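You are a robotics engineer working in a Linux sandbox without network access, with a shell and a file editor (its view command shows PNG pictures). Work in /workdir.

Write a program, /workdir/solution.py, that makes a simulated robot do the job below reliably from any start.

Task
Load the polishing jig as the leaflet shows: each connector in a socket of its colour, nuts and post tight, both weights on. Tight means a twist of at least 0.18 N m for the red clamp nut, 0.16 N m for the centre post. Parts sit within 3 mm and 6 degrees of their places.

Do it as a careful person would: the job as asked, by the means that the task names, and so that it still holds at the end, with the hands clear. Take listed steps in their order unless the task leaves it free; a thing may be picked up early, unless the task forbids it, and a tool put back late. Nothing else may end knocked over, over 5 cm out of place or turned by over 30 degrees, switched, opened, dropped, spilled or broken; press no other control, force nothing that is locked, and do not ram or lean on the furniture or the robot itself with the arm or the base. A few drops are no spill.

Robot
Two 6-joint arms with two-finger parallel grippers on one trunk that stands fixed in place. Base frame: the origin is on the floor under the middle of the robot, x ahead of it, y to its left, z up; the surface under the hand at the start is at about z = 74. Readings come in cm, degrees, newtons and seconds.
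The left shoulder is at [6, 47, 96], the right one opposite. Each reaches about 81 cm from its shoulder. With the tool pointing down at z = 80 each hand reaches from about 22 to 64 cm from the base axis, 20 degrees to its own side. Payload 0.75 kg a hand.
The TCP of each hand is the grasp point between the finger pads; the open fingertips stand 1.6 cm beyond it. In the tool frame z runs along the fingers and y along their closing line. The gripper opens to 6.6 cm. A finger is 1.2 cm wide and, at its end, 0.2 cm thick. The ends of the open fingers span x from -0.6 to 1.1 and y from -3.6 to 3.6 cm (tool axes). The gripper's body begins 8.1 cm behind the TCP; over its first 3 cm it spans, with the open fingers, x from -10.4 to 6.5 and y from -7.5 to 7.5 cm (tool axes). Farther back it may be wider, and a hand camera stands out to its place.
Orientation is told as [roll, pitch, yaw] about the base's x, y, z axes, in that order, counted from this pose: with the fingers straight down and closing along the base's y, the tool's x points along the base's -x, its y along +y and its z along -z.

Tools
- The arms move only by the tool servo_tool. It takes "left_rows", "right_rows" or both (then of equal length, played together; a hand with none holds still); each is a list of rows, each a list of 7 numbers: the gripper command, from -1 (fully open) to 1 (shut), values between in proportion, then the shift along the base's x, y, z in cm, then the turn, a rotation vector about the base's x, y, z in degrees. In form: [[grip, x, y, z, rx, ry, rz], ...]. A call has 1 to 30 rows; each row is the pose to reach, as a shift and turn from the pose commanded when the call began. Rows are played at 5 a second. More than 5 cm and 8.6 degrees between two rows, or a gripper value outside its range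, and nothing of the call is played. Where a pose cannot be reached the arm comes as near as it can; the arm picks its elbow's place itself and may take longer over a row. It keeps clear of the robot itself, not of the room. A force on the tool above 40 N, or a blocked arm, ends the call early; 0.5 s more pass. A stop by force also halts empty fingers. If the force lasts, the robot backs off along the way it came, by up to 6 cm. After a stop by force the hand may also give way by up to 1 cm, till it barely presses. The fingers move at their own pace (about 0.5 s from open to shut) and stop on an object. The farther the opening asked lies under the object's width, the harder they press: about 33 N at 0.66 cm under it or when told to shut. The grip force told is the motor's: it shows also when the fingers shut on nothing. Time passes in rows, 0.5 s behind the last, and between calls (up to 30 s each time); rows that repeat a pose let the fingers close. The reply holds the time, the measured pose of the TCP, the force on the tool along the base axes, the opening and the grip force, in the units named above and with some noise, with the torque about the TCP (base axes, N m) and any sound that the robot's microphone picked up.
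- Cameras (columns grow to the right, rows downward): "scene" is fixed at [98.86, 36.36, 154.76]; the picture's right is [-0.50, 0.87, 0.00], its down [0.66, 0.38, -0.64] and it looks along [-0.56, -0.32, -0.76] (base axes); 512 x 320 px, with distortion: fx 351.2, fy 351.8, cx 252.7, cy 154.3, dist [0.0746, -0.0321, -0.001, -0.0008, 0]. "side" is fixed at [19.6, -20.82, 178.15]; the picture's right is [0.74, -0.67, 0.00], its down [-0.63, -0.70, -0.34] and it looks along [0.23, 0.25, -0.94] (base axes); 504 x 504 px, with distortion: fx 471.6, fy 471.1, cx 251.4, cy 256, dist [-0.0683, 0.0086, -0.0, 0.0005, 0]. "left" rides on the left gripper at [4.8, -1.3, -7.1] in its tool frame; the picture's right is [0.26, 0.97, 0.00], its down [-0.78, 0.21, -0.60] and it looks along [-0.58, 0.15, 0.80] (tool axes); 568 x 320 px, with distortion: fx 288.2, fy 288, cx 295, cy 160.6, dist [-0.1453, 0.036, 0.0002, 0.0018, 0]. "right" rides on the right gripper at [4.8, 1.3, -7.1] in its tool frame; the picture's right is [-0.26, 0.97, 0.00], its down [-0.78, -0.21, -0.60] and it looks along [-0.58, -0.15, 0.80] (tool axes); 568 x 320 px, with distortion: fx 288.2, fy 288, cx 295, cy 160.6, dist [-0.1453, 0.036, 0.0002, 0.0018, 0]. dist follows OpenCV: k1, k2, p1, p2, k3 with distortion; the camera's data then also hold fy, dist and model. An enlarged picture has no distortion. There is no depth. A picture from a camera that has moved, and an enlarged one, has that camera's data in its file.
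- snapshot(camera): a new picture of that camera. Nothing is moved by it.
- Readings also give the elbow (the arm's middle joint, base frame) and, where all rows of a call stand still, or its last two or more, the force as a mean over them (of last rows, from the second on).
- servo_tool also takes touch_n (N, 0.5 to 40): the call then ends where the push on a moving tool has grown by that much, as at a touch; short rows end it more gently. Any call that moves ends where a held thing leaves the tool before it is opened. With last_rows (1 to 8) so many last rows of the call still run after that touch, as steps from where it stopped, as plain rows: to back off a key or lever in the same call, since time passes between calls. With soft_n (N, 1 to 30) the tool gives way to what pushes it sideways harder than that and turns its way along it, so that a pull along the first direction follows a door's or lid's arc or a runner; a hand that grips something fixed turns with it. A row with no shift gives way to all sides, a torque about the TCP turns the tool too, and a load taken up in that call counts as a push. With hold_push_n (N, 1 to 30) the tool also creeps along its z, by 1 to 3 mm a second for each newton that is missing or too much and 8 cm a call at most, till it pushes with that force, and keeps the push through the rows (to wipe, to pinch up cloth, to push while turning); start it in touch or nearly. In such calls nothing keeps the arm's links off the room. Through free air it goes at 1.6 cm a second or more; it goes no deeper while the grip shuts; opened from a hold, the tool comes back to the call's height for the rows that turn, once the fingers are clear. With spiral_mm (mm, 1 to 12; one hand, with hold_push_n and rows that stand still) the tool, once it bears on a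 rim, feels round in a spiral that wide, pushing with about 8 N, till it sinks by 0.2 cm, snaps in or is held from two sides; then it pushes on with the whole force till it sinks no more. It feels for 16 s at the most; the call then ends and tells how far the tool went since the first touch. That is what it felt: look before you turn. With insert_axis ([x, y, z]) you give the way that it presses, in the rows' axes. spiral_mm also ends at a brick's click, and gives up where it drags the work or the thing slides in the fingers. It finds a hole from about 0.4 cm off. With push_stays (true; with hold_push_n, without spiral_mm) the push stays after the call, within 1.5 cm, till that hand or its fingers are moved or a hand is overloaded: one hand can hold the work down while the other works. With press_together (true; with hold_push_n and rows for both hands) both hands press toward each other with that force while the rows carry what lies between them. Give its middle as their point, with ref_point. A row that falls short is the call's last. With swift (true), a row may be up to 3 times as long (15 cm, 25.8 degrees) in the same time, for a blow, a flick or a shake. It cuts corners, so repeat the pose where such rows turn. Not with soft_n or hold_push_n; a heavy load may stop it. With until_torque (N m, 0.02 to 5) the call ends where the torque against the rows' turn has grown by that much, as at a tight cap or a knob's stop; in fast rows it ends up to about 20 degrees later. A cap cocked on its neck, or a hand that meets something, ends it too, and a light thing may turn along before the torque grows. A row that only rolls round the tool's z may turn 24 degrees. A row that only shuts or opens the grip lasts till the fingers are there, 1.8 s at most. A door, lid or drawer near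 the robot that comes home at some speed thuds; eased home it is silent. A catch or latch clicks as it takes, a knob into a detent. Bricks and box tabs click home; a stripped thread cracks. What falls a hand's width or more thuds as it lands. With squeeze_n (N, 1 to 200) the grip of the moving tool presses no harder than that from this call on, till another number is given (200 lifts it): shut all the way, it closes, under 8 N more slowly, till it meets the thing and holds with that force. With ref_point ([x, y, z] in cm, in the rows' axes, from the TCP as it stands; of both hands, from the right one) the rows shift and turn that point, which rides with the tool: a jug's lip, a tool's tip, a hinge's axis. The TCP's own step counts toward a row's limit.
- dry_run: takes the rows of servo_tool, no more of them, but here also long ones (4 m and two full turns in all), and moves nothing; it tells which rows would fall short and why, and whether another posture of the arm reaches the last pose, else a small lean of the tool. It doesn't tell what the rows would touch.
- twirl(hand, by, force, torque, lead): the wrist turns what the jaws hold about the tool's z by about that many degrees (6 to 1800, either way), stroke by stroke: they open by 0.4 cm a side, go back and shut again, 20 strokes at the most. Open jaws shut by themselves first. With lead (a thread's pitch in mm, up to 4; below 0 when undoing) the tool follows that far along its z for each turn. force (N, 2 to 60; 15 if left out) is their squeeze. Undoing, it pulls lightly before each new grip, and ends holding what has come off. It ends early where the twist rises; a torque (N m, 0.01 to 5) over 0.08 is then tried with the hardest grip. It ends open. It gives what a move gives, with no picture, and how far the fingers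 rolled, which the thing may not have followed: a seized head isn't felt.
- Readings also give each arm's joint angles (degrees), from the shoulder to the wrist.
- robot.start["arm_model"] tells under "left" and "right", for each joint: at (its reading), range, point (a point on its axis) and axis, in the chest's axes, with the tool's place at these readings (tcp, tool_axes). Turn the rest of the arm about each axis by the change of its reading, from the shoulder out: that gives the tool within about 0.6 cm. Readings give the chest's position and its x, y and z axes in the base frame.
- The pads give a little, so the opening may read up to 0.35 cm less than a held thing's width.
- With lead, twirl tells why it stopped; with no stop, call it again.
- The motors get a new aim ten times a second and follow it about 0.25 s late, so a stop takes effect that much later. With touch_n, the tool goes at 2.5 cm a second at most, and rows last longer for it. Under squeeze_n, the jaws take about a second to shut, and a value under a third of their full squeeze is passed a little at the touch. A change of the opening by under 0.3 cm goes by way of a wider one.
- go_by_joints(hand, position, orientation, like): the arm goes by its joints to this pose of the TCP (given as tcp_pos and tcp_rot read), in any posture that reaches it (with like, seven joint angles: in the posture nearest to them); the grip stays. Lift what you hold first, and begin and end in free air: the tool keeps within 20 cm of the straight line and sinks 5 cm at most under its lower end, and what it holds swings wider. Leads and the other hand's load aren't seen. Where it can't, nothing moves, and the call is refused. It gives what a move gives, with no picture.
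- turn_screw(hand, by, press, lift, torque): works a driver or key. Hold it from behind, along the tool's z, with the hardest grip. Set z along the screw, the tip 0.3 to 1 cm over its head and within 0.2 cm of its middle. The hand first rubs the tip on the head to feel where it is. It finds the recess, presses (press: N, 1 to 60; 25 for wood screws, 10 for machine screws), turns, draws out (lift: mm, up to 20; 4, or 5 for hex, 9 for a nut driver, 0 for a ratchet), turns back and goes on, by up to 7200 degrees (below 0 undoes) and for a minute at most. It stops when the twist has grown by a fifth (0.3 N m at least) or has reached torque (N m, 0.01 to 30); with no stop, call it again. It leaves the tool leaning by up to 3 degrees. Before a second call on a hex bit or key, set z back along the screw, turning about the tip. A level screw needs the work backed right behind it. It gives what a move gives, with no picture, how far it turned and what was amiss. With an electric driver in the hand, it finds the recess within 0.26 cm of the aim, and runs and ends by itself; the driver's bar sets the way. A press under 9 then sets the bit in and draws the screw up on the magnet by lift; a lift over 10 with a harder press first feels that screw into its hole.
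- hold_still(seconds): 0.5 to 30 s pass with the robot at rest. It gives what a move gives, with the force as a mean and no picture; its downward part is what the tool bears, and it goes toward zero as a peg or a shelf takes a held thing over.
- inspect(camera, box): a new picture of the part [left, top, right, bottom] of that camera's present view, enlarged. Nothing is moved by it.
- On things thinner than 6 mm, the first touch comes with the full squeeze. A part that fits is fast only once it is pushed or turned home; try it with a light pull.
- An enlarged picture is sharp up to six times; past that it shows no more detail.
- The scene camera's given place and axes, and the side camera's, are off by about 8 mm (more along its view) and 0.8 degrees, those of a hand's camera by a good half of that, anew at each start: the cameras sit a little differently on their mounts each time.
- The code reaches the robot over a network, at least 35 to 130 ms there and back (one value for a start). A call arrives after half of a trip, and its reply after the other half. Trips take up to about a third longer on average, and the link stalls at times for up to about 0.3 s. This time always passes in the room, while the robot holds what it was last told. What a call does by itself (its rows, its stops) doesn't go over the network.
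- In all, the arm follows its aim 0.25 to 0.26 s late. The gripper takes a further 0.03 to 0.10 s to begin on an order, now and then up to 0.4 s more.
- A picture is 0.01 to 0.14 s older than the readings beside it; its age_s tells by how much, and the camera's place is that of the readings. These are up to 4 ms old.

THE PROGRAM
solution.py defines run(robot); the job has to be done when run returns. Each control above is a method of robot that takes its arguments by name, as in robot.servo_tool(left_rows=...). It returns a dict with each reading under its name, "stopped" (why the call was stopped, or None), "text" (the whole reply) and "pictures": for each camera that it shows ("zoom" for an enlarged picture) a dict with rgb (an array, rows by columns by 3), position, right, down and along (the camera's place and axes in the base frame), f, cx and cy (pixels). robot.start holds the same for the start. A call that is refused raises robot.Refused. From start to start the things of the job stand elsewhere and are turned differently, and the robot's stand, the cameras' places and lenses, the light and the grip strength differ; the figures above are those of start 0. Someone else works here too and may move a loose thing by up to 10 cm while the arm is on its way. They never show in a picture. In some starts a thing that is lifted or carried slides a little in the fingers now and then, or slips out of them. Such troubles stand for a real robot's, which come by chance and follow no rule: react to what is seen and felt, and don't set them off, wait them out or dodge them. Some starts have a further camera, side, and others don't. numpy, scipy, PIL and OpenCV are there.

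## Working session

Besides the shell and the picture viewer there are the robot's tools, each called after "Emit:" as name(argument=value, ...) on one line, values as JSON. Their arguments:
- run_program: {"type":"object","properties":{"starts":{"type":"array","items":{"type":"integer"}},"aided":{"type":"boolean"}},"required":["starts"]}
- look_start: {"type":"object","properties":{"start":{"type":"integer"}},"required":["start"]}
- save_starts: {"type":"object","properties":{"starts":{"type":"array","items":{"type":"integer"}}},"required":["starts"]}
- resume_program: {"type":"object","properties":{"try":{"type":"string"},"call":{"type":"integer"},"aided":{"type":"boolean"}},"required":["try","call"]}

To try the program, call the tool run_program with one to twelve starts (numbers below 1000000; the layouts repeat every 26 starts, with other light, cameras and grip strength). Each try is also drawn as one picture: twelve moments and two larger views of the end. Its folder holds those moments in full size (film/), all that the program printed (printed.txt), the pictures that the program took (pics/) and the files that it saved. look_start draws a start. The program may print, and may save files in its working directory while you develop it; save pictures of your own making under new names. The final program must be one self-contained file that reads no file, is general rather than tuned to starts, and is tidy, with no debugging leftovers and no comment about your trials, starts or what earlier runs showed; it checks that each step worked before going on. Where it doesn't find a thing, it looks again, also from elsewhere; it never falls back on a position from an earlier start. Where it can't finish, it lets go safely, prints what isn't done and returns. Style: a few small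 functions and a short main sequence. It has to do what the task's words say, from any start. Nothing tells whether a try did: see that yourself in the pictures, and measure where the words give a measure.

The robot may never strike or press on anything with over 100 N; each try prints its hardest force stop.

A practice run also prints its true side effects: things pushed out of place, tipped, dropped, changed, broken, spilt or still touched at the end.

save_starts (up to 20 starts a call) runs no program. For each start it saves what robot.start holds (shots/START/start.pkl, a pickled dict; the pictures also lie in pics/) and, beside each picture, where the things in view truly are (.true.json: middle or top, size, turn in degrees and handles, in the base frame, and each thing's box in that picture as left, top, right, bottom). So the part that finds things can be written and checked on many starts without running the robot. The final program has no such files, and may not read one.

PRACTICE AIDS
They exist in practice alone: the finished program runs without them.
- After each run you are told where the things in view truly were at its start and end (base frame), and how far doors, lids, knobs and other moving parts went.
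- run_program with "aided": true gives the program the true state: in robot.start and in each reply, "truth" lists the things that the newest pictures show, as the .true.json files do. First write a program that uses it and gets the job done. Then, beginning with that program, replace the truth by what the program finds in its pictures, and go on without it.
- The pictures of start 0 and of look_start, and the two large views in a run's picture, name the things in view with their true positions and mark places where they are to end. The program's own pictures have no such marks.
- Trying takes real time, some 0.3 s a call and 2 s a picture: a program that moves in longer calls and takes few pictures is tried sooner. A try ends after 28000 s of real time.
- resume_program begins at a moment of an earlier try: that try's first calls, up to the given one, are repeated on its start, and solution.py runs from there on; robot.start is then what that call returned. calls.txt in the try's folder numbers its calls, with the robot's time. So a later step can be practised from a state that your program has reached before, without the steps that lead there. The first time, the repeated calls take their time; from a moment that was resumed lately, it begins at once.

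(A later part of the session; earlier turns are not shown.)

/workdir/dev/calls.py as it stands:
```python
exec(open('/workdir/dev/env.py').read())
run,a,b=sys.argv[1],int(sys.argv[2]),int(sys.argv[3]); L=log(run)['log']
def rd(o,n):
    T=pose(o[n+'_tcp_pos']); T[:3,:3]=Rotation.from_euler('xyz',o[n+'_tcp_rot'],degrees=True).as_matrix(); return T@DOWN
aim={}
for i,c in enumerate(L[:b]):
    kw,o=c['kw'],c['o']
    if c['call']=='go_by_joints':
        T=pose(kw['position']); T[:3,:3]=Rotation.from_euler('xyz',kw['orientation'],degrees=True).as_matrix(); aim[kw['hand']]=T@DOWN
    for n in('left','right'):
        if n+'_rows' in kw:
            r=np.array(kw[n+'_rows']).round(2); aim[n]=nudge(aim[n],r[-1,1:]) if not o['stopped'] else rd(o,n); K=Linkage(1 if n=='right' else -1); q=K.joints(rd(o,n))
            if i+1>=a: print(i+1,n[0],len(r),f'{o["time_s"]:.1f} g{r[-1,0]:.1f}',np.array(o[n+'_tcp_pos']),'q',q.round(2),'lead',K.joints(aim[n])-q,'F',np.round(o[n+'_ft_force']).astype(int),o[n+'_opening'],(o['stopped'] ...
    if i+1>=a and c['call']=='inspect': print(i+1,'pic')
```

```bash
cd /workdir; for a in "17 484 490" "17 589 595" "23 1589 1595"; do set -- $a; python3 dev/calls.py 028_start$1 $2 $3 | sed 's/  */ /g; s/\[ /[/g' | cut -c1-170; echo; done; cat dev/ed.py
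```

```text
484 l 2 668.1 g1.0 [50.03 34.41 76.28] q [24.66 37.92 96.53 -28.33 47.01 106.58] lead [0. -1.64 -0.4 0.25 0.27 -0.38] F [1 0 -1] 1.75 
485 l 7 670.1 g1.0 [50.06 34.48 79.53] q [24.69 33.69 96.74 -27.19 50.35 104.9 ] lead [0. 0. 0. 0. 0. 0.] F [-1 0 1] 0.0 stopped in row 7 (left hand): the held thing left
486 l 2 671.3 g0.1 [50.05 34.48 79.52] q [24.69 33.69 96.77 -27.2 50.33 104.92] lead [-0.01 0. -0.03 0.01 0.02 -0.02] F [-1 1 0] 3.1 
487 l 9 673.7 g0.1 [49.05 33.09 85.75] q [27.05 26.7 94.96 -24.63 59.76 102.77] lead [0.31 -2.12 -0.42 0.04 0.51 0.33] F [0 1 -4] 3.1 
488 l 26 679.4 g0.1 [33.69 48.24 101.73] q [2.08 -15.48 114.94 -6.56 79.73 4.07] lead [0.15 -1.91 1.51 -0.62 -0.88 0.38] F [4 -1 0] 3.1 

589 l 17 875.2 g1.0 [58.56 16.75 80.34] q [23.27 55.32 53.17 23.47 62.11 -81.44] lead [0. 0. 0. 0. 0. 0.] F [-8 5 1] 0.0 stopped in row 8 (left hand): the held thing left
590 l 2 876.4 g0.1 [58.75 16.7 80.4 ] q [23.26 55.4 52.94 23.47 61.8 -81.29] lead [0.01 -0.08 0.23 0. 0.31 -0.15] F [-2 1 1] 3.1 
591 l 8 878.7 g0.1 [58.76 20.16 85.95] q [20.1 48.17 55.8 22.56 67.41 -81.65] lead [-0.13 -3.22 2.05 0.08 -0.28 -0.48] F [9 -3 -1] 3.1 
592 l 15 882.3 g0.1 [43.56 41.66 99.9 ] q [6.89 2.87 98.35 2.36 75.76 -19.17] lead [-1.07 -1.98 1.79 0.97 -0.5 -1.23] F [6 -1 1] 3.1 
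593 l 8 884.4 g0.1 [34.02 48.07 101.82] q [1.72 -15.11 114.36 -5.58 79.55 4.65] lead [-1.63 -1.89 2.22 1.24 -1.28 -1.37] F [5 -1 1] 3.1 

1589 l 30 2297.8 g1.0 [54.51 5.98 84.59] q [37.4 40.77 83.86 51.04 11.58 -69.81] lead [0. 0. 0. 0. 0. 0.] F [6 -6 -2] 0.0 stopped in row 30 (left hand): the held thing le
1590 l 2 2299.0 g-0.3 [54.24 5.72 84.53] q [37.72 40.8 83.86 50.84 11.71 -69.56] lead [-0.31 -0.03 -0.01 0.21 -0.13 -0.25] F [2 -1 0] 4.26 
1591 l 8 2301.2 g-0.3 [50.87 9.81 89.34] q [36.31 27.46 97.58 52.89 12.32 -72.36] lead [-0.35 -1.61 0.9 2.77 -0.14 -2.99] F [4 -4 -2] 4.26 
1592 l 19 2305.5 g-0.3 [34.01 44.22 102.63] q [2.08 -15.5 113.14 5.12 80.57 0.65] lead [-1.15 -0.67 2.12 0.23 -1.54 -0.6 ] F [4 0 1] 4.26 
1595 l 2 2308.2 g-1.0 [33.94 46.04 101.91] q [1.97 -14.31 113.25 0. 81.16 1.87] lead [0.08 0.02 -0.2 -0. 0.07 0.18] F [-1 0 0] 6.55 

def sub(f,a,b,n=1):
    s=open(f).read(); assert s.count(a)>=1,(f,a); open(f,'w').write(s.replace(a,b,n))
def between(f,a,b,new):
    s=open(f).read(); i=s.index(a); j=s.index(b,i) if b else len(s); open(f,'w').write(s[:i]+new+s[j:])
```

```bash
cd /workdir && ls && wc -l src/* && cat src/a_geo.py src/b_models.py
```

```text
__pycache__
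blob.bin
dev
mk.sh
pics
ranges.py
runs
sheet.py
shots
solution.py
src
start0
tmp
  207 src/a_geo.py
  122 src/b_models.py
  195 src/c_vision.py
  160 src/d_arm.py
  168 src/e_eye.py
  174 src/f_plan.py
   89 src/g_move.py
  254 src/h_survey.py
  281 src/i_skills.py
  114 src/j_main.py
 1764 total
"""Loads the polishing jig: connectors, clamp bars, nuts, centre post, ring weights.

Lengths are in cm, angles in degrees; poses are 4 x 4 matrices in the base frame.
"""
from contextlib import suppress
from functools import cache
from itertools import product

import cv2
import numpy as np
from scipy.spatial import ConvexHull, cKDTree
from scipy.spatial.transform import Rotation

TABLE = 74.0
UP = np.array([0.0, 0.0, 1.0])


# ---------------------------------------------------------------- poses

def pose(place=(0, 0, 0), turn=(0, 0, 0)):
    """The pose at a place, turned by a rotation vector."""
    T = np.eye(4)
    T[:3, :3] = cv2.Rodrigues(np.radians(np.asarray(turn, float)))[0]
    T[:3, 3] = place
    return T


def spin(axis, angle):
    """Turns about axis 0, 1 or 2, for one angle or an array of them."""
    a = np.radians(angle)
    i, j = (axis + 1) % 3, (axis + 2) % 3
    T = np.broadcast_to(np.eye(4), np.shape(a) + (4, 4)).copy()
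    T[..., i, i] = T[..., j, j] = np.cos(a)
    T[..., j, i], T[..., i, j] = np.sin(a), -np.sin(a)
    return T


def inv(T):
    return np.linalg.inv(T)


def norm(v):
    return np.linalg.norm(v, axis=-1)


def unit(v):
    return v / (norm(v)[..., None] + 1e-12)


def carry(T, points):
    """Points as one pose or an array of poses puts them."""
    points = np.asarray(points, float)
    return points @ np.swapaxes(T[..., :3, :3], -1, -2) + (T[..., None, :3, 3] if T.ndim > 2 else T[:3, 3])


def raised(T, height):
    return pose(UP * height) @ T


def nudge(T, step):
    """T shifted by step[:3] and turned about its own origin by step[3:], both along the base's axes."""
    out = pose(turn=step[3:]) @ T
    out[:3, 3] = T[:3, 3] + step[:3]
    return out


def gap(A, B):
    """The step that nudges B into A."""
    turn = Rotation.from_matrix(A[..., :3, :3] @ np.swapaxes(B[..., :3, :3], -1, -2)).as_rotvec(degrees=True)
    return np.concatenate([A[..., :3, 3] - B[..., :3, 3], turn], axis=-1)


def lever(arm):
    """Maps a small step about one point to the same step about a point that far from it."""
    M = np.eye(6)
    M[:3, 3:] = np.radians(np.cross(np.eye(3), arm).T)
    return M


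def spread(*sigmas):
    return np.diag(np.square(np.array(sigmas, float)))


def heading_of(v):
    return np.degrees(np.arctan2(v[1], v[0]))


def tilt_of(T):
    return np.degrees(np.arccos(np.clip(T[..., 2, 2], -1, 1)))


# ---------------------------------------------------------------- shapes

class Shape:
    """Convex solids with colours, and points along the edges that a camera can find."""

    def __init__(self, pitch=0.12):
        self.pitch = pitch
        self.planes, self.firsts, self.colours = np.zeros((0, 4)), [], np.zeros((0, 3))
        self.edges, self.rounds, self.skin = np.zeros((0, 7)), [], np.zeros((0, 3))

    def along(self, a, b, pitch):
        count = int(np.ceil(norm(b - a) / pitch))
        return a + np.outer((np.arange(count) + 0.5) / count, b - a)

    def outline(self, corners, drawn=False):
        """Edges through the corners; drawn ones lie flat on a face, as the rims of holes do."""
        corners = np.asarray(corners, float)
        for a, b in zip(corners, corners[1:]):
            points = self.along(a, b, self.pitch)
            self.edges = np.r_[self.edges, np.c_[points, np.tile(np.r_[unit(b - a), drawn], (len(points), 1))]]
        return self

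    def circle(self, x, y, z, radius, drawn=False):
        a = np.linspace(0, 2 * np.pi, max(int(2 * np.pi * radius / self.pitch), 16), endpoint=False)
        c, s, o = np.cos(a), np.sin(a), np.zeros(len(a))
        self.edges = np.r_[self.edges, np.c_[x + radius * c, y + radius * s, z + o, -s, c, o, o + drawn]]
        return self

    def solid(self, corners, colour, edged=True):
        corners = np.asarray(corners, float)
        hull = ConvexHull(corners)
        planes = hull.equations[np.unique(hull.equations.round(4) + 0.0, axis=0, return_index=True)[1]]
        self.firsts.append(len(self.planes))
        self.planes = np.r_[self.planes, planes]
        self.colours = np.r_[self.colours, np.tile(colour, (len(planes), 1))]
        for i, k in product(range(len(hull.simplices)), range(3)):
            j = hull.neighbors[i, k]
            bend = hull.equations[i, :3] @ hull.equations[j, :3]
            if i < j and bend < 0.99:
                a, b = corners[np.delete(hull.simplices[i], k)]
                self.skin = np.r_[self.skin, [a, b], self.along(a, b, max(0.4, 2 * self.pitch))]
                if edged:
                    self.outline([a, b])
        self.skin = np.unique(self.skin.round(2), axis=0)
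        self.low, self.high = self.skin.min(axis=0), self.skin.max(axis=0)
        return self

    def box(self, size, z0, colour, at=np.eye(4), edged=True):
        x, y, z = size
        return self.solid(carry(at, list(product((-x / 2, x / 2), (-y / 2, y / 2), (z0, z0 + z)))), colour, edged)

    def round(self, r0, z0, r1, z1, colour, x=0.0, y=0.0, rims=(True, True), sides=True):
        """A cylinder or cone that stands along z."""
        a = np.linspace(0, 2 * np.pi, 12 if max(r0, r1) < 0.7 else 20, endpoint=False)
        ends = ((r0, z0), (r1, z1))
        self.solid([(x + r * np.cos(t), y + r * np.sin(t), z) for r, z in ends for t in a], colour, False)
        for (r, z), rim in zip(ends, rims):
            if rim:
                self.circle(x, y, z, r)
        if sides:
            self.rounds.append((x, y, r0, z0, r1, z1))
        return self

    def contour(self, eye):
        """Edge points (place, direction, drawn) as seen from eye, with the flanks of round parts."""
        found = [self.edges]
        for x, y, r0, z0, r1, z1 in self.rounds:
            far = np.hypot(eye[0] - x, eye[1] - y)
            radius = r0 + (r1 - r0) * (eye[2] - z0) / (z1 - z0)
            if far > abs(radius) * 1.1:
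                for side in (-1, 1):
                    t = np.arctan2(eye[1] - y, eye[0] - x) + side * np.arccos(radius / far)
                    a, b = (np.array([x + r * np.cos(t), y + r * np.sin(t), z]) for r, z in ((r0, z0), (r1, z1)))
                    points = self.along(a, b, self.pitch)
                    found.append(np.c_[points, np.tile(np.r_[unit(b - a), 0], (len(points), 1))])
        return np.concatenate(found)

    def cast(self, eye, rays):
        """For each ray from eye: how far along it the shape is met (inf for never), and on which plane."""
        slope = (rays @ self.planes[:, :3].T).astype(np.float32)
        slope[slope == 0] = 1e-9
        t = -(self.planes @ np.r_[eye, 1]).astype(np.float32) / slope
        entering = np.where(slope < 0, t, -np.inf)
        enter = np.maximum.reduceat(entering, self.firsts, axis=1)
        leave = np.minimum.reduceat(np.where(slope > 0, t, np.inf), self.firsts, axis=1)
        depth = np.where((enter < leave) & (enter > 0), enter, np.inf).min(axis=1)
        return depth, (entering == depth[:, None]).argmax(axis=1)

    def clearance(self, points):
        """How far each point lies outside the shape, at least (negative inside)."""
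        outside = np.maximum(self.low - points, points - self.high)
        outside = np.maximum(np.maximum(outside[..., 0], outside[..., 1]), outside[..., 2])
        near = outside < 2
        beyond = points[near] @ self.planes[:, :3].T + self.planes[:, 3]
        outside[near] = np.maximum(np.maximum.reduceat(beyond, self.firsts, axis=1).min(axis=1), outside[near])
        return outside


class Thing:
    """A shape at a pose T. One that has a base moves with it."""

    def __init__(self, shape, T, kind=None, base=None):
        self.shape, self.kind, self.base, self.cleared = shape, kind, base, False
        self.T = T

    @property
    def T(self):
        return self.base.T @ self.local if self.base else self.local

    @T.setter
    def T(self, T):
        self.local = inv(self.base.T) @ T if self.base else T

    def rest_on(self, base):
        T, self.base = self.T, base
        self.T = T


# ---------------------------------------------------------------- the things of the job

GREEN, WHITE = np.array([0.23, 0.5, 0.39]), np.array([0.85, 0.85, 0.83])
BLACK, RED, GOLD = np.array([0.14, 0.14, 0.15]), np.array([0.85, 0.1, 0.1]), np.array([0.9, 0.75, 0.3])
MIRROR = np.full(3, np.nan)
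PLASTIC = {"blue": np.array([0.15, 0.22, 0.8]), "beige": np.array([0.85, 0.73, 0.5]),
           "teal": np.array([0.1, 0.62, 0.62])}

PLATE_TOP = TABLE + 2.2
STATIONS = {colour: spin(2, 120 * k) @ pose((3.8, 0, 0)) @ spin(2, 90) for k, colour in enumerate(PLASTIC)}
SOCKETS = [pose((x, 0, 0)) for x in (-1.9, 1.9)]
HOLDERS = [pose((x, y, 0.6)) for x, y in product((-3.6, 0, 3.6), (-2, 2))]


def rectangle(x, y, z):
    return np.array([(-x, -y, z), (x, -y, z), (x, y, z), (-x, y, z), (-x, -y, z)]) * [0.5, 0.5, 1]


def jig_shape():
    """The plate in its nest; the origin is the middle of its top, with the blue station along x."""
    rim = [carry(spin(2, a), (6.4, 0, 0)) for a in range(30, 391, 60)]
    shape = Shape(0.15).solid([p - UP * z for p in rim[:6] for z in (0, 1.2)], WHITE, False).outline(rim)
    shape.box((15, 15, 1), -2.2, BLACK, edged=False).box((2.4, 19.6, 0.7), -2.2, BLACK, edged=False)
    for colour, station in STATIONS.items():
        for socket in SOCKETS:
            shape.box((1.57, 1.41, 1.1), 0, PLASTIC[colour], station @ socket)
            shape.outline(carry(station @ socket, rectangle(1.19, 1.03, 1.1)), drawn=True)
        x, y = station[:2, 3]
        shape.round(0.28, 0, 0.28, 3.78, MIRROR, x, y, (False, False)).circle(x, y, 3.87, 0.2, drawn=True)
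    return shape.round(0.39, 0, 0.39, 0.5, MIRROR, rims=(False, False))


def rack_shape():
    shape = Shape(0.15).box((12.3, 8.9, 0.6), 0, WHITE)
    for holder in HOLDERS:
        shape.box((1.62, 1.45, 0.8), 0, WHITE * 0.9, holder)
    return shape


def connector_shape(colour):
    shape = Shape(0.07).box((0.917, 0.755, 1.27), 0, colour).box((0.981, 0.811, 1.186), 1.27, colour)
    shape.round(0.265, 2.456, 0.265, 3.27, MIRROR, rims=(False, False))
    shape.round(0.265, 3.27, 0.154, 4.59, MIRROR, rims=(False, False))
    return shape.round(0.154, 4.59, 0.154, 4.6, WHITE, rims=(False, True), sides=False)


def bar_shape():
    shape = Shape(0.1).box((5.6, 1.8, 0.8), 0, BLACK)
    for (x, radius), z in product(((-1.9, 0.345), (0, 0.375), (1.9, 0.345)), (0, 0.8)):
        shape.circle(x, 0, z, radius, drawn=True)
    return shape


def nut_shape():
    shape = Shape(0.09).round(0.79, 0.02, 0.79, 0.22, RED).round(0.54, 0.22, 0.54, 1.87, RED, rims=(False, False))
    return shape.round(1.28, 1.87, 1.28, 2.8, RED).round(1.28, 2.8, 1.2, 2.9, RED, rims=(False, True), sides=False)


def post_shape():
    shape = Shape(0.12).round(0.89, 0, 0.89, 1.07, MIRROR).round(0.89, 1.07, 0.8, 1.22, MIRROR, rims=(False, True))
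    shape.round(0.8, 1.22, 0.8, 6.66, MIRROR, rims=(False, False)).round(1.49, 6.66, 1.49, 7.58, MIRROR)
    shape.round(1.49, 7.58, 1.38, 7.68, WHITE, rims=(False, True), sides=False)
    shape.round(0.48, 7.68, 0.48, 11.25, MIRROR, rims=(False, False))
    return shape.round(0.48, 11.25, 0.28, 11.6, MIRROR, rims=(False, True), sides=False)


def weight_shape():
    shape = Shape(0.14).round(2.39, 0.06, 2.39, 1.32, MIRROR, rims=(True, False))
    shape.round(2.39, 1.32, 2.33, 1.4, GOLD, rims=(False, True), sides=False)
    return shape.circle(0, 0, 1.4, 0.61, drawn=True).circle(0, 0, 0, 0.61, drawn=True)


def board_shape(length, width, pins):
    shape = Shape(0.2).box((length, width, 0.6), 0, WHITE)
    for x, radius, top in pins:
        shape.round(radius, 0.6, radius, top, WHITE, x, rims=(False, False), sides=False)
    return shape


def leaflet_shape():
    """The sheet and its prop; the origin is the middle of its lower edge."""
    face = [(15, -21, 26.6), (0, -21, 0), (0, 21, 0), (15, 21, 26.6)]
    return Shape(0.4).solid(face + [(19, y, z) for _, y, z in face], WHITE, False).outline(face)


STAND = Thing(Shape(0.5).box((30, 130, 10), 0, BLACK), pose((5, 0, TABLE)), "stand")
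SHAPES = {"jig": jig_shape(), "leaflet": leaflet_shape(), "rack": rack_shape(),
          "nut rest": board_shape(16.4, 4.8, [(x, 0.25, 1.3) for x in (-5.8, 0, 5.8)]),
          "post rest": board_shape(5, 5, [(0, 0.35, 1.6)]),
          "bar": bar_shape(), "nut": nut_shape(), "post": post_shape(), "weight": weight_shape(),
          **{name: connector_shape(colour) for name, colour in PLASTIC.items()}}


# ---------------------------------------------------------------- the gripper, in its tool frame

OPEN = 6.6
TIP = np.array([0.34, 0, 1.55])


@cache
def jaws(opening):
    """Both fingers at an opening, which is best rounded to a tenth of a millimetre."""
    tip = np.array([(x, y, TIP[2]) for x in (-0.17, 0.85) for y in (0, 0.16)])
    root = np.array([(-2.35, 0.605, -5.65), (-2.35, 3.0, -5.65), (1.97, 0.437, -3.65), (1.97, 2.27, -3.65)])
    slide = np.array([(x, y, z) for y in (0.5, 2.7)
                      for x, z in ((-2.4, -7.5), (-2.4, -5.6), (2, -3.65), (3.05, -4.8), (3.05, -5.8), (2, -7.5))])
    shape = Shape(0.08)
    for side in (-1, 1):
        ends, starts, carriage = ((part + (0, opening / 2, 0)) * (1, side, 1) for part in (tip, root, slide))
        shape.solid(np.r_[ends, starts], BLACK, False).solid(carriage, BLACK, False).outline(ends[[0, 2, 3, 1]])
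        for k in (0, 2, 3):
            shape.outline([ends[k], ends[k] + (starts[k] - ends[k]) * 3.5 / (ends[k, 2] - starts[k, 2])])
    return shape


def palm_shape(side):
    """Rail, wrist and both cameras."""
    shape = Shape(0.3).box((4.4, 15, 3.2), -10.6, BLACK, edged=False).box((6.5, 7, 13), -23, BLACK, edged=False)
    shape.box((5, 4.6, 4.4), -13.8, BLACK, pose((-7.9, 0, 0)), False)
    return shape.box((4.6, 2.2, 2.2), -8.8, BLACK, pose((4.3, 1.4 * side, 0)), False)
```

```bash
cd /workdir && cat src/c_vision.py
```

```text
# ---------------------------------------------------------------- pictures

SHADE = 0.5


class View:
    """An undistorted picture with the pose of its camera (x right, y down, z along)."""

    def __init__(self, picture, T=None):
        self.rgb = picture["rgb"].astype(np.float32) / 255
        self.f, self.centre = picture["f"], np.array([picture["cx"], picture["cy"]])
        self.size = np.array(self.rgb.shape[1::-1])
        self.T = camera_pose(picture) if T is None else T
        self.blurs = {}

    def project(self, points):
        local = carry(inv(self.T), points)
        return self.centre + self.f * local[..., :2] / np.maximum(local[..., 2:], 0.1)

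    def rays(self, pixels):
        flat = (np.asarray(pixels, float) - self.centre) / self.f
        return np.concatenate([flat, np.ones_like(flat[..., :1])], axis=-1) @ self.T[:3, :3].T

    def on_level(self, pixels, z):
        rays = self.rays(pixels)
        return self.T[:3, 3] + rays * ((z - self.T[2, 3]) / np.minimum(rays[..., 2:], -1e-3))

    def holds(self, pixels, margin=3):
        return ((pixels > margin) & (pixels < self.size - 1 - margin)).all(axis=-1)

    def colours(self, pixels, blur):
        """Colours at a two-dimensional array of pixels."""
        if blur not in self.blurs:
            self.blurs[blur] = cv2.GaussianBlur(self.rgb, (0, 0), blur)
        return cv2.remap(self.blurs[blur], pixels.astype(np.float32), None, cv2.INTER_LINEAR,
                         borderMode=cv2.BORDER_REPLICATE)


def camera_pose(picture):
    T = pose(picture["position"])
    T[:3, :3] = Rotation.from_matrix(np.c_[picture["right"], picture["down"], picture["along"]]).as_matrix()
    return T


def render(view, things, pixels):
    """Depth, expected colour and index of the thing (-1 for the table) at these pixels."""
    rays, eye = view.rays(pixels), view.T[:3, 3]
    depth, colour, which = np.full(len(rays), np.inf), np.tile(GREEN, (len(rays), 1)), np.full(len(rays), -1)
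    for index, thing in enumerate(things):
        shape, T = thing.shape, thing.T
        middle, radius = carry(T, (shape.low + shape.high) / 2), norm(shape.high - shape.low) / 2
        near = np.flatnonzero(norm(np.cross(unit(rays), middle - eye)) < radius)
        if len(near):
            far, plane = shape.cast(carry(inv(T), eye), rays[near] @ T[:3, :3])
            front = far < depth[near]
            near, plane = near[front], plane[front]
            light = 0.55 + 0.45 * np.clip(shape.planes[plane, :3] @ T[2, :3], -0.4, 1)
            depth[near], colour[near], which[near] = far[front], shape.colours[plane] * light[:, None], index
    return depth, colour, which


class Edges:
    """The edge points of a shape at T that a view should show, and the step in colour expected across each."""

    def __init__(self, view, shape, T, others, most=500):
        found = shape.contour(carry(inv(T), view.T[:3, 3]))
        world = carry(T, found[:, :3])
        pixels = view.project(world)
        tangent = view.project(world + 0.01 * found[:, 3:6] @ T[:3, :3].T) - pixels
        depth = carry(inv(view.T), world)[:, 2]
        keep = np.flatnonzero(view.holds(pixels) & (depth > 2) & (norm(tangent) * depth / view.f > 0.002))
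        if len(keep) > 3 * most:
            keep = keep[np.linspace(0, len(keep) - 1, 3 * most).astype(int)]
        bodies = [Thing(shape, T), *others]
        keep = keep[render(view, bodies, pixels[keep])[0] > depth[keep] - 0.08]
        normal = unit(tangent[keep]) @ [[0, 1], [-1, 0]]
        reach = np.maximum(1.5, 0.05 * view.f / depth[keep])[:, None]
        sides = [render(view, bodies, pixels[keep] + side * reach * normal) for side in (-1, 1)]
        step = sides[1][1] - sides[0][1]
        drawn = found[keep, 6] > 0
        good = (drawn | ~(norm(step) < 0.04)) & np.all([(s[2] < 1) | (s[0] > depth[keep]) for s in sides], axis=0)
        self.blind = (drawn | np.isnan(step[:, 0]))[good]
        before, after = (np.nan_to_num(side[1][good]) for side in sides)
        self.steps = np.stack([unit(after - before), 0.85 * unit(after - SHADE * before),
                               0.85 * unit(SHADE * after - before)], axis=-1).astype(np.float32)
        self.outward = ((sides[0][2] == 0) * 1.0 - (sides[1][2] == 0))[good]
        self.view, self.ray = view, T[:3, 3] - view.T[:3, 3]
        self.pixels, self.normal = pixels[keep[good]], normal[good]
        self.moves = self.jacobian(world[keep[good]], T[:3, 3])

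    def jacobian(self, points, origin):
        """How far each point moves in the picture (right, down) for a small step of the pose."""
        local, axes = carry(inv(self.view.T), points), self.view.T[:3, :3].T
        by_shift = (axes[:2] - (local[:, :2] / local[:, 2:])[:, :, None] * axes[2]) * (self.view.f / local[:, 2:, None])
        return np.concatenate([by_shift, np.radians(np.cross((points - origin)[:, None], by_shift))], axis=2)

    def match(self, steps, some=slice(None)):
        """How well steps in colour (point, sample, channel) agree with the expected ones."""
        size = np.sqrt(np.einsum("psc,psc->ps", steps, steps)) + 1e-6
        along = np.maximum((steps @ self.steps[some]).max(axis=-1), 0)
        return np.where(self.blind[some, None], 0.7 * size, along * along / size)

    def seek(self, reach):
        """Find, so many pixels along each point's normal at most, the likeliest edge: its offset and strength."""
        stride = max(reach / 10, 0.5)
        offsets = np.arange(-12, 13) * stride
        line = self.pixels[:, None] + offsets[:, None] * self.normal[:, None]
        aside = 1.2 * (self.normal @ [[0, 1], [-1, 0]])[:, None]
        colours = sum(self.view.colours(line + k * aside, max(0.7, round(stride * 0.7, 1))) for k in (-1, 0, 1)) / 3
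        score = self.match(colours[:, 4:] - colours[:, :-4])
        peak = (score[:, 1:-1] >= score[:, :-2]) & (score[:, 1:-1] >= score[:, 2:])
        best = (peak * np.sqrt(score[:, 1:-1]) * np.exp(-0.7 * (offsets[3:-3] / reach) ** 2)).argmax(axis=1)
        a, b, c = (score[np.arange(len(score)), best + k] for k in range(3))
        shift = np.clip(0.5 * (a - c) / np.minimum(a - 2 * b + c, -1e-6), -0.5, 0.5)
        self.reach, self.offset, self.strength = reach, offsets[best + 3] + shift * stride, b * peak.any(axis=1)
        self.slopes = np.einsum("pi,pik->pk", self.normal, self.moves)

    def vote(self, step, width):
        """The normal equations of the edges that agree with a step, allowing that blur swells or shrinks an outline."""
        trust = np.clip(self.strength / 0.08 - 0.2, 0, 1) * min(1, 60 / len(self.offset)) / (0.15 + self.reach / 8) ** 2
        weight = trust / (1 + ((self.offset - self.slopes @ step) / (width * max(self.reach, 2.5))) ** 2) ** 2
        columns = np.c_[self.slopes, self.offset, self.outward]
        sums = columns.T * weight @ columns
        sums -= np.outer(sums[7], sums[7]) / (sums[7, 7] + 4)
        return sums[:6, :6], sums[:6, 6]

    def found(self, step):
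        """Which points lie on an edge after a step."""
        close = max(1.2, 0.03 * self.view.f / norm(self.ray))
        return (np.abs(self.offset - self.slopes @ step) < close) & (self.strength > 0.025)


class Fit:
    """A shape's pose T as some views show it, the doubt that is left, and the share of its edges found (score)."""

    def __init__(self, views, shape, guess, doubt, others=(), start=None, reaches=(12, 8, 5, 3, 2)):
        self.T, self.score, self.count = guess if start is None else start, 0.0, 0
        prior = inv(doubt + 1e-8 * np.eye(6))
        for reach in reaches:
            seen = [Edges(view, shape, self.T, others) for view in views]
            seen = [edges for edges in seen if len(edges.pixels) >= 12]
            if not seen:
                self.score = 0.0
                return
            scales = np.array([edges.view.f / norm(edges.ray) for edges in seen])
            for edges, scale in zip(seen, scales / scales.max()):
                edges.seek(max(2, reach * scale))
            step, pull = np.zeros(6), prior @ gap(guess, self.T)
            for width in (1, 0.7, 0.5, 0.35, 0.3, 0.3):
                info, push = map(sum, zip(*(edges.vote(step, width) for edges in seen)))
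                step = np.linalg.solve(info + prior, push + pull)
            found = np.concatenate([edges.found(step) for edges in seen])
            self.T, self.doubt, self.count, self.score = nudge(self.T, step), inv(info + prior), len(found), found.mean()


def search(view, shape, guess, doubt, others=(), keep=3):
    """Poses within the doubt about a guess at which the picture looks most like the shape."""
    edges = Edges(view, shape, guess, others, 200)
    if len(edges.pixels) < 12:
        return []
    some = np.linspace(0, len(edges.pixels) - 1, 110).astype(int)
    root = np.linalg.cholesky(doubt + 1e-8 * np.eye(6))
    pixels, moves, normal = edges.pixels[some], edges.moves[some] @ root, edges.normal[some, None]
    _, sizes, axes = np.linalg.svd(moves.reshape(-1, 6) / np.sqrt(len(some)), full_matrices=False)
    rng = np.random.default_rng(0)
    tries = np.r_[np.zeros((1, 6)), rng.normal(size=(2500, 6))]
    for width in np.clip(sizes[0] / 4, 2, min(12, max(2, np.ptp(pixels, axis=0).min() / 6))) * np.array([1, .7, .5]):
        at = pixels[:, None] + (moves @ tries.T).transpose(0, 2, 1)
        sides = [view.colours(at + k * max(width, 1.5) * normal, round(max(width * 0.6, 0.7), 1)) for k in (-1, 1)]
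        score = np.sqrt(np.minimum(edges.match(sides[1] - sides[0], some), 0.4)).mean(axis=0)
        best = tries[np.argsort(0.002 * (tries ** 2).sum(axis=1) - score)[:40]]
        scatter = rng.normal(size=(1200, 6)) * np.minimum(0.7 * width / (sizes + 1e-6), 0.6)
        tries = np.r_[best, np.repeat(best, 30, axis=0) + scatter @ axes]
    chosen = []
    for one in best:
        if all(norm((one - other) @ axes.T * sizes) > 6 for other in chosen):
            chosen.append(one)
    return [nudge(guess, root @ one) for one in chosen[:keep]]


def find(views, shape, guess, doubt, others=(), enough=0.85, loose=None):
    """The best fit of a shape within the doubt about a guess; with more doubt (loose) if that fits far better."""
    best = Fit(views, shape, guess, doubt, others)
    for view in views:
        for start in search(view, shape, guess, doubt, others) if best.score < enough else ():
            fit = Fit(views, shape, guess, doubt, others, start, (8, 5, 3, 2))
            if fit.score * np.sqrt(fit.count) > best.score * np.sqrt(best.count):
                best = fit
    if loose is not None and best.score < 0.78:
        wide = find(views, shape, guess, doubt + loose, others)
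        if wide.score > best.score + 0.1:
            return wide
    return best
```

```bash
cd /workdir && cat src/d_arm.py src/e_eye.py
```

```text
# ---------------------------------------------------------------- the arms

class Trouble(Exception):
    """A step did not work."""


DOWN = np.diag([-1.0, 1, -1, 1])
RANGES = np.array([(-120, 120), (-50, 69.3), (14, 160), (-150, 150), (13, 115), (-168, 168)])
SETS = np.array(list(product((0, 1), repeat=6)))
JITTER = np.array([0.07, 0.17, 0.17, 0.03, 0.03, 0.03])
LEARNING = np.array([0.2, 0.5, 0.3, 0.05, 0.1, 0.05])


class Linkage:
    """An arm's geometry. Its errors are six joint offsets, two link lengths, the tool's pose and the foot's."""

    SIGMAS = np.array([1.0, 1.0, 1.0, 2, 2, 2, 0.2, 0.2, 0.12, 0.12, 0.2, 0.3, 0.7, 0.3, 4, 4, 0.4, 0.5, 0.5, 4])

    def __init__(self, side, errors=np.zeros(20)):
        self.errors, self.offsets = errors, errors[:6]
        self.signs = np.array([side, 1, 1, side, 1, side])
        self.upper, self.fore = np.array([5.955, 0, 30 + errors[6]]), 30 + errors[7]
        self.hand = pose((0, 0, 19.97)) @ pose(errors[8:11], errors[11:14])
        self.foot = pose(errors[14:17] + (6, -47 * side, 96), errors[17:])

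    def frames(self, joints):
        """The forearm's frame at the wrist, and the tool's."""
        q = np.moveaxis((joints + self.offsets) * self.signs, -1, 0)
        elbow = self.foot @ spin(2, q[0]) @ spin(1, q[1]) @ pose(self.upper) @ spin(1, q[2])
        wrist = elbow @ pose((0, 0, self.fore)) @ spin(2, q[3])
        return wrist, wrist @ spin(1, q[4]) @ spin(2, q[5]) @ self.hand

    def tool(self, joints):
        return self.frames(joints)[1]

    def joints(self, tool):
        """Joint angles for tool poses; a pose out of reach gives an elbow angle outside its range."""
        T = inv(self.foot) @ tool @ inv(self.hand)
        x, y, z = np.moveaxis(T[..., :3, 3], -1, 0)
        upper, crank = norm(self.upper), np.arctan2(self.upper[0], self.upper[2])
        bend = np.arccos(np.clip((x * x + y * y + z * z - upper ** 2 - self.fore ** 2) / (2 * upper * self.fore), -1, 1))
        rise = np.arctan2(np.hypot(x, y), z) - np.arctan2(self.fore * np.sin(bend), upper + self.fore * np.cos(bend))
        waist, shoulder, elbow = np.degrees([np.arctan2(y, x), rise - crank, bend + crank])
        M = spin(1, -shoulder - elbow) @ spin(2, -waist) @ T
        wrist = np.degrees([np.arctan2(M[..., 1, 2], M[..., 0, 2]), np.arccos(np.clip(M[..., 2, 2], -1, 1)),
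                            np.arctan2(M[..., 2, 1], -M[..., 2, 0])])
        return np.stack([waist, shoulder, elbow, *wrist], axis=-1) * self.signs - self.offsets

    def room(self, tool):
        """How many degrees the joint nearest to a limit has left at these poses."""
        q = self.joints(tool)
        return np.minimum(q - RANGES[:, 0], RANGES[:, 1] - q).min(axis=-1)


class Arm:
    """One arm: what it is told (aim), what it reads (joints), and where its tool truly is."""

    def __init__(self, robot, name):
        self.robot, self.name, self.side = robot, name, 1 if name == "right" else -1
        self.told, self.true = Linkage(self.side), Linkage(self.side)
        self.palm = palm_shape(self.side)
        self.lags = np.array([[-0.13, -1.95, -0.9, -0.1, -0.27, -0.15], [0.15, -0.25, -0.1, 0.1, -0.03, 0.15]])
        self.heading, self.grip = np.zeros(6, int), -1.0
        self.read(robot.start)
        self.aim = self.joints

    def read(self, reply):
        T = pose(reply[self.name + "_tcp_pos"])
        T[:3, :3] = Rotation.from_euler("xyz", reply[self.name + "_tcp_rot"], degrees=True).as_matrix()
        self.joints, self.opening = self.told.joints(T @ DOWN), reply[self.name + "_opening"]
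        self.reply = reply

    def order(self, control, **arguments):
        try:
            self.read(getattr(self.robot, control)(**arguments))
        except self.robot.Refused as refusal:
            raise Trouble(f"a move was refused ({refusal})") from None

    @property
    def tool(self):
        return self.true.tool(self.joints)

    def swing(self, joints):
        """Go by the joints, through free air; afterwards the aim is known for sure."""
        T = self.told.tool(joints)
        angles = Rotation.from_matrix((T @ DOWN)[:3, :3]).as_euler("xyz", degrees=True)
        self.order("go_by_joints", hand=self.name, position=T[:3, 3].tolist(), orientation=angles.tolist(),
                   like=np.insert(joints, 2, 0).tolist())
        self.aim = joints

    def play(self, aims):
        """Send joint aims as rows, with more rows between any two that lie too far apart."""
        rows = []
        for a, b in zip([self.aim, *aims], aims):
            step = gap(self.told.tool(b), self.told.tool(a))
            count = int(max(norm(step[:3]) / 4.2, norm(step[3:]) / 7.5, np.abs(b - a).max() / 12)) + 1
            rows += list(np.linspace(a, b, count + 1)[1:])
        while rows:
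            steps = gap(self.told.tool(np.array(rows[:30])), self.told.tool(self.aim))
            count = np.append(norm(steps[:, 3:]) > 75, True).argmax()
            self.order("servo_tool", **{self.name + "_rows": np.insert(steps[:count], 0, self.grip, axis=1).tolist()})
            self.aim, rows = rows[count - 1], rows[count:]
            if self.reply["stopped"]:
                self.aim = self.joints + self.lags.mean(axis=0)
                raise Trouble("the arm was " + self.reply["stopped"])

    def lag(self, joints, heading):
        """How far the aim must lead each joint to keep it moving down (0) or up (1) its range."""
        lag = self.lags[heading, range(6)]
        lag[1] -= 0.022 * np.clip(joints[1], 0, 45) * (heading[1] == 0)
        return lag

    def follow(self, path):
        """Move through joint angles, one row each, with the aim leading by what friction holds back."""
        aims, last = [], self.joints
        for joints in path:
            moving = np.abs(joints - last) > 0.1
            self.heading = np.where(moving, joints > last, self.heading)
            last = np.where(moving, joints, last)
            aims.append(np.minimum(joints + self.lag(joints, self.heading), RANGES[:, 1] + 0.6))
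        self.play(aims)

    def trim(self, goal, point, slack, pressing=False):
        """One small move toward a tool pose, by only those joints whose jitter is worth it. Tells if any was."""
        here = self.tool @ point
        moves = gap(self.true.tool(self.joints + 0.01 * np.eye(6)) @ point, here).T / 0.01 / slack[:, None]
        miss = gap(goal @ point, here) / slack
        sets = SETS[SETS[:, 1] >= pressing]
        A = moves * sets[:, None]
        steps = np.linalg.solve(A.transpose(0, 2, 1) @ A + 0.05 * np.eye(6), (miss @ A)[..., None])
        best = (norm((A @ steps)[..., 0] - miss) ** 2 + sets @ (norm(moves.T) * JITTER) ** 2).argmin()
        used, target = sets[best] > 0, self.joints + steps[best, :, 0]
        if not used.any():
            return False
        self.heading = np.where(used, target > self.joints, self.heading)
        lead, back = self.lag(target, self.heading), self.lag(target, 1 - self.heading)
        aim = np.minimum(target + np.where(used, lead, (lead + back) / 2), RANGES[:, 1] + 0.6)
        self.play([aim + (self.aim - aim) * k for k in ((0.3, 0.08, 0) if np.abs(aim - self.aim).max() > 0.8 else (0,))])
        if not pressing:
            self.lags[self.heading, range(6)] += LEARNING * used * np.clip(target - self.joints, -0.4, 0.4)
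        return True

    def drift(self):
        """How the tool moves for each degree of the shoulder."""
        return gap(self.true.tool(self.joints + 0.1 * np.eye(6)[1]), self.tool)[:3] / 0.1

    def tap(self, depth):
        """Sink by the shoulder alone, which leaves the other joints stuck, so deep or till something is met."""
        top, least, self.heading[1] = self.tool[2, 3], 0.55, 1
        step = np.eye(6)[1] * 0.15 / -self.drift()[2]
        start = np.where(step > 0, self.joints + self.lag(self.joints, self.heading), self.aim)
        for k in range(1, 14):
            self.play([start + k * step])
            sunk = top - self.tool[2, 3]
            behind = 0.15 * k - sunk
            least = min(least, behind) if sunk > 0.06 else least
            if sunk > depth or behind > least + 0.22:
                return


# ---------------------------------------------------------------- looking

class Camera:
    """Takes enlarged pictures of whatever lies around given points."""

    def __init__(self, robot, name):
        self.robot, self.name = robot, name
        first = robot.start["pictures"][name]
        self.lens = np.array([[first["f"], 0, first["cx"]], [0, first.get("fy", first["f"]), first["cy"]], [0, 0, 1]])
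        self.dist, self.size = np.array(first.get("dist", np.zeros(5)), float), np.array(first["rgb"].shape[1::-1])
        self.T = camera_pose(first)

    def pixels(self, points, T):
        local = carry(inv(T), points)
        flat = np.clip(local[:, :2] / np.maximum(local[:, 2:], 0.5), -1.3, 1.3)
        return cv2.projectPoints(np.insert(flat, 2, 1, axis=1), np.zeros(3), np.zeros(3), self.lens, self.dist)[0][:, 0]

    def shows(self, points, T):
        """The share of the points that a picture from the camera pose T would hold."""
        pixels = self.pixels(points, T)
        return ((pixels > 8) & (pixels < self.size - 8)).all(axis=1).mean()

    def take(self, T, points=None, margin=0.0):
        """A picture of the points, with a margin in cm, or of everything."""
        low, high = np.zeros(2), self.size
        if points is not None:
            pixels = self.pixels(points, T)
            border = margin * self.lens[0, 0] / norm(points.mean(axis=0) - T[:3, 3])
            low = np.clip(pixels.min(axis=0) - border, 0, self.size - 40)
            high = np.clip(pixels.max(axis=0) + border, low + 40, self.size)
        return self.robot.inspect(camera=self.name, box=[int(n) for n in (*low, *high)])["pictures"]["zoom"]


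class Onlooker(Camera):
    """The fixed scene camera. It takes its bearings from the jig in each picture."""

    def __init__(self, robot):
        super().__init__(robot, "scene")
        self.doubt = spread(1.5, 1.5, 0.7, 0.8, 0.8, 2.5)

    def view(self, points, margin=0.0):
        return View(self.take(self.T, points, margin), self.T)

    def body(self):
        return []

    def unsure(self, T):
        return spread(0.3, 0.3, 0.3, 0.5, 0.5, 0.5)

    def views(self, jig, points, things):
        """A new picture of the jig and some points, in a list that is empty if the jig was not made out."""
        view = self.view(np.r_[points, carry(jig.T, jig.shape.edges[:, :3])], 0.3 + 2 * self.doubt[0, 0] ** 0.5)
        fit = find([view], jig.shape, jig.T, self.doubt, [thing for thing in things if thing is not jig], 0.8)
        if fit.score < 0.6 or fit.count < 100:
            return []
        view.T = self.T = jig.T @ inv(fit.T) @ self.T
        self.doubt = spread(0.15, 0.15, 0.1, 0.2, 0.2, 0.6)
        return [view]


class Hand(Arm):
    """An arm with its camera, which teaches it its own errors."""

    def __init__(self, robot, name, onlooker):
        super().__init__(robot, name)
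        self.camera, self.onlooker = Camera(robot, name), onlooker
        self.mount = self.told_mount = inv(self.tool) @ self.camera.T
        self.mounts, self.lessons = [self.told_mount], []
        self.doubt = spread(*Linkage.SIGMAS)
        self.held, self.hold, self.width = None, np.eye(4), 0.0

    def view(self, points=None, margin=0.0):
        """A new picture. The camera's given pose tells the joints of that moment."""
        picture = self.camera.take(self.tool @ self.mount, points, margin)
        self.camera.T = camera_pose(picture)
        self.mounts.append(inv(self.told.tool(self.joints)) @ self.camera.T)
        self.told_mount = nudge(self.told_mount, np.median(gap(np.array(self.mounts), self.told_mount), axis=0))
        self.joints = self.told.joints(self.camera.T @ inv(self.told_mount))
        return View(picture, self.tool @ self.mount)

    def body(self):
        """The fingers, their load and the palm, as things that may hide or hit others."""
        load = [Thing(self.held.shape, self.tool @ self.hold)] if self.held else []
        return [Thing(jaws(round(self.opening, 2)), self.tool), *load, Thing(self.palm, self.tool)]

    def find_mount(self):
        """Where the camera truly sits, from how it sees the open fingers. Tells whether they were found."""
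        shape, tool = jaws(round(self.opening, 2)), self.tool
        view = self.view(carry(tool, shape.edges[:, :3]), 1.5)
        swing = lever(tool[:3, 3] - view.T[:3, 3])
        fit = find([view], shape, self.tool, swing @ spread(0.5, 0.5, 0.6, 0.5, 0.5, 0.5) @ swing.T, enough=1)
        if fit.score > 0.92:
            self.mount = inv(fit.T) @ view.T
        return fit.score > 0.92

    def unsure(self, T):
        """The doubt that the linkage's errors leave about a thing that is seen at T."""
        moved = np.array([Linkage(self.side, self.true.errors + e).tool(self.joints) for e in 0.01 * np.eye(20)])
        slopes = lever(T[:3, 3] - self.tool[:3, 3]) @ gap(moved, self.tool).T / 0.01
        return 2 * slopes @ self.doubt @ slopes.T + spread(0.06, 0.06, 0.06, 0.15, 0.15, 0.15)

    def sight(self, thing, doubt, things, loose=None, views=()):
        """Fit a thing, whose pose has that doubt, to a new picture and any further views."""
        view = self.view(carry(thing.T, thing.shape.edges[:, :3]), 0.7 + 2.5 * np.sqrt(doubt.diagonal()[:3].max()))
        others = [other for other in self.body() + things if other not in (thing, self.held)]
        return find([view, *views], thing.shape, thing.T, doubt, others, loose=loose)

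    def spot(self, thing, doubt, things, loose=None):
        """Correct a thing's pose from a new picture. Tells whether it was there."""
        fit = self.sight(thing, doubt, things, loose)
        if fit.score > 0.55:
            thing.T = fit.T
        return fit.score > 0.55

    def learn(self, fit, jig):
        """Keep this look at the jig as a lesson."""
        trust = inv(fit.doubt + spread(0.02, 0.02, 0.02, 0.05, 0.05, 0.05))
        self.lessons.append((self.camera.T, inv(self.tool) @ fit.T, trust))
        self.refit(jig)

    def refit(self, jig):
        """Fit the linkage's errors to all lessons."""
        cameras, seen, trust = map(np.array, zip(*self.lessons))
        joints, errors = self.told.joints(cameras @ inv(self.told_mount)), self.true.errors
        prior = inv(spread(*Linkage.SIGMAS))
        for turn in range(5):
            misses = np.array([gap(Linkage(self.side, errors + e).tool(joints) @ seen, jig.T)
                               for e in 0.01 * np.eye(21, 20)])
            slopes, miss = (misses[:20] - misses[20]) / 0.01, misses[20]
            weights = trust / (1 + (turn > 1) * np.einsum("ni,nij,nj->n", miss, trust, miss) / 25)[:, None, None]
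            pull = np.einsum("kni,nij->knj", slopes, weights).reshape(20, -1)
            self.doubt = inv(pull @ slopes.reshape(20, -1).T + prior)
            errors = errors - self.doubt @ (pull @ miss.ravel() + prior @ errors)
        self.true = Linkage(self.side, errors)

    def holds(self):
        """Whether the fingers stand as far apart as the load is wide."""
        return abs(self.opening - self.width + 0.12) < 0.2

    def take(self, part):
        """Count a part as the load, which the shut fingers have centred between them."""
        if not self.holds():
            raise Trouble("the fingers missed it")
        part.rest_on(None)
        self.held, self.hold = part, inv(self.tool) @ part.T
        self.hold[1, 3] -= carry(self.hold, GRIPS[part.kind].point)[1]

    def slip(self, *sigmas):
        """The doubt about the load's pose if it may have slid along and turned about the fingertips' axes so far."""
        axes = lever(self.tool[:3, :3] @ (self.hold[:3, 3] - TIP)) @ np.kron(np.eye(2), self.tool[:3, :3])
        return axes @ spread(*sigmas) @ axes.T

    def feel(self, things, jig=None):
        """Correct how the load sits in the fingers from a picture of it, and over the jig from the onlooker's too."""
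        part = self.held
        if not self.holds():
            raise Trouble("it slipped out")
        points = carry(self.tool @ self.hold, part.shape.edges[:, :3])
        views = [self.view(points, 0.8)]
        part.T, others = self.tool @ self.hold, self.body()[::2] + things
        views += self.onlooker.views(jig, points, others) if jig else []
        others.remove(part)
        fit = find(views, part.shape, part.T, self.slip(0.06, 0.04, 0.06, 1.5, 1.5, 1.5), others, 0.7,
                   self.slip(0.3, 0.1, 0.3, 3, 8, 4))
        if fit.score > 0.5:
            part.T, self.hold = fit.T, inv(self.tool) @ fit.T
```

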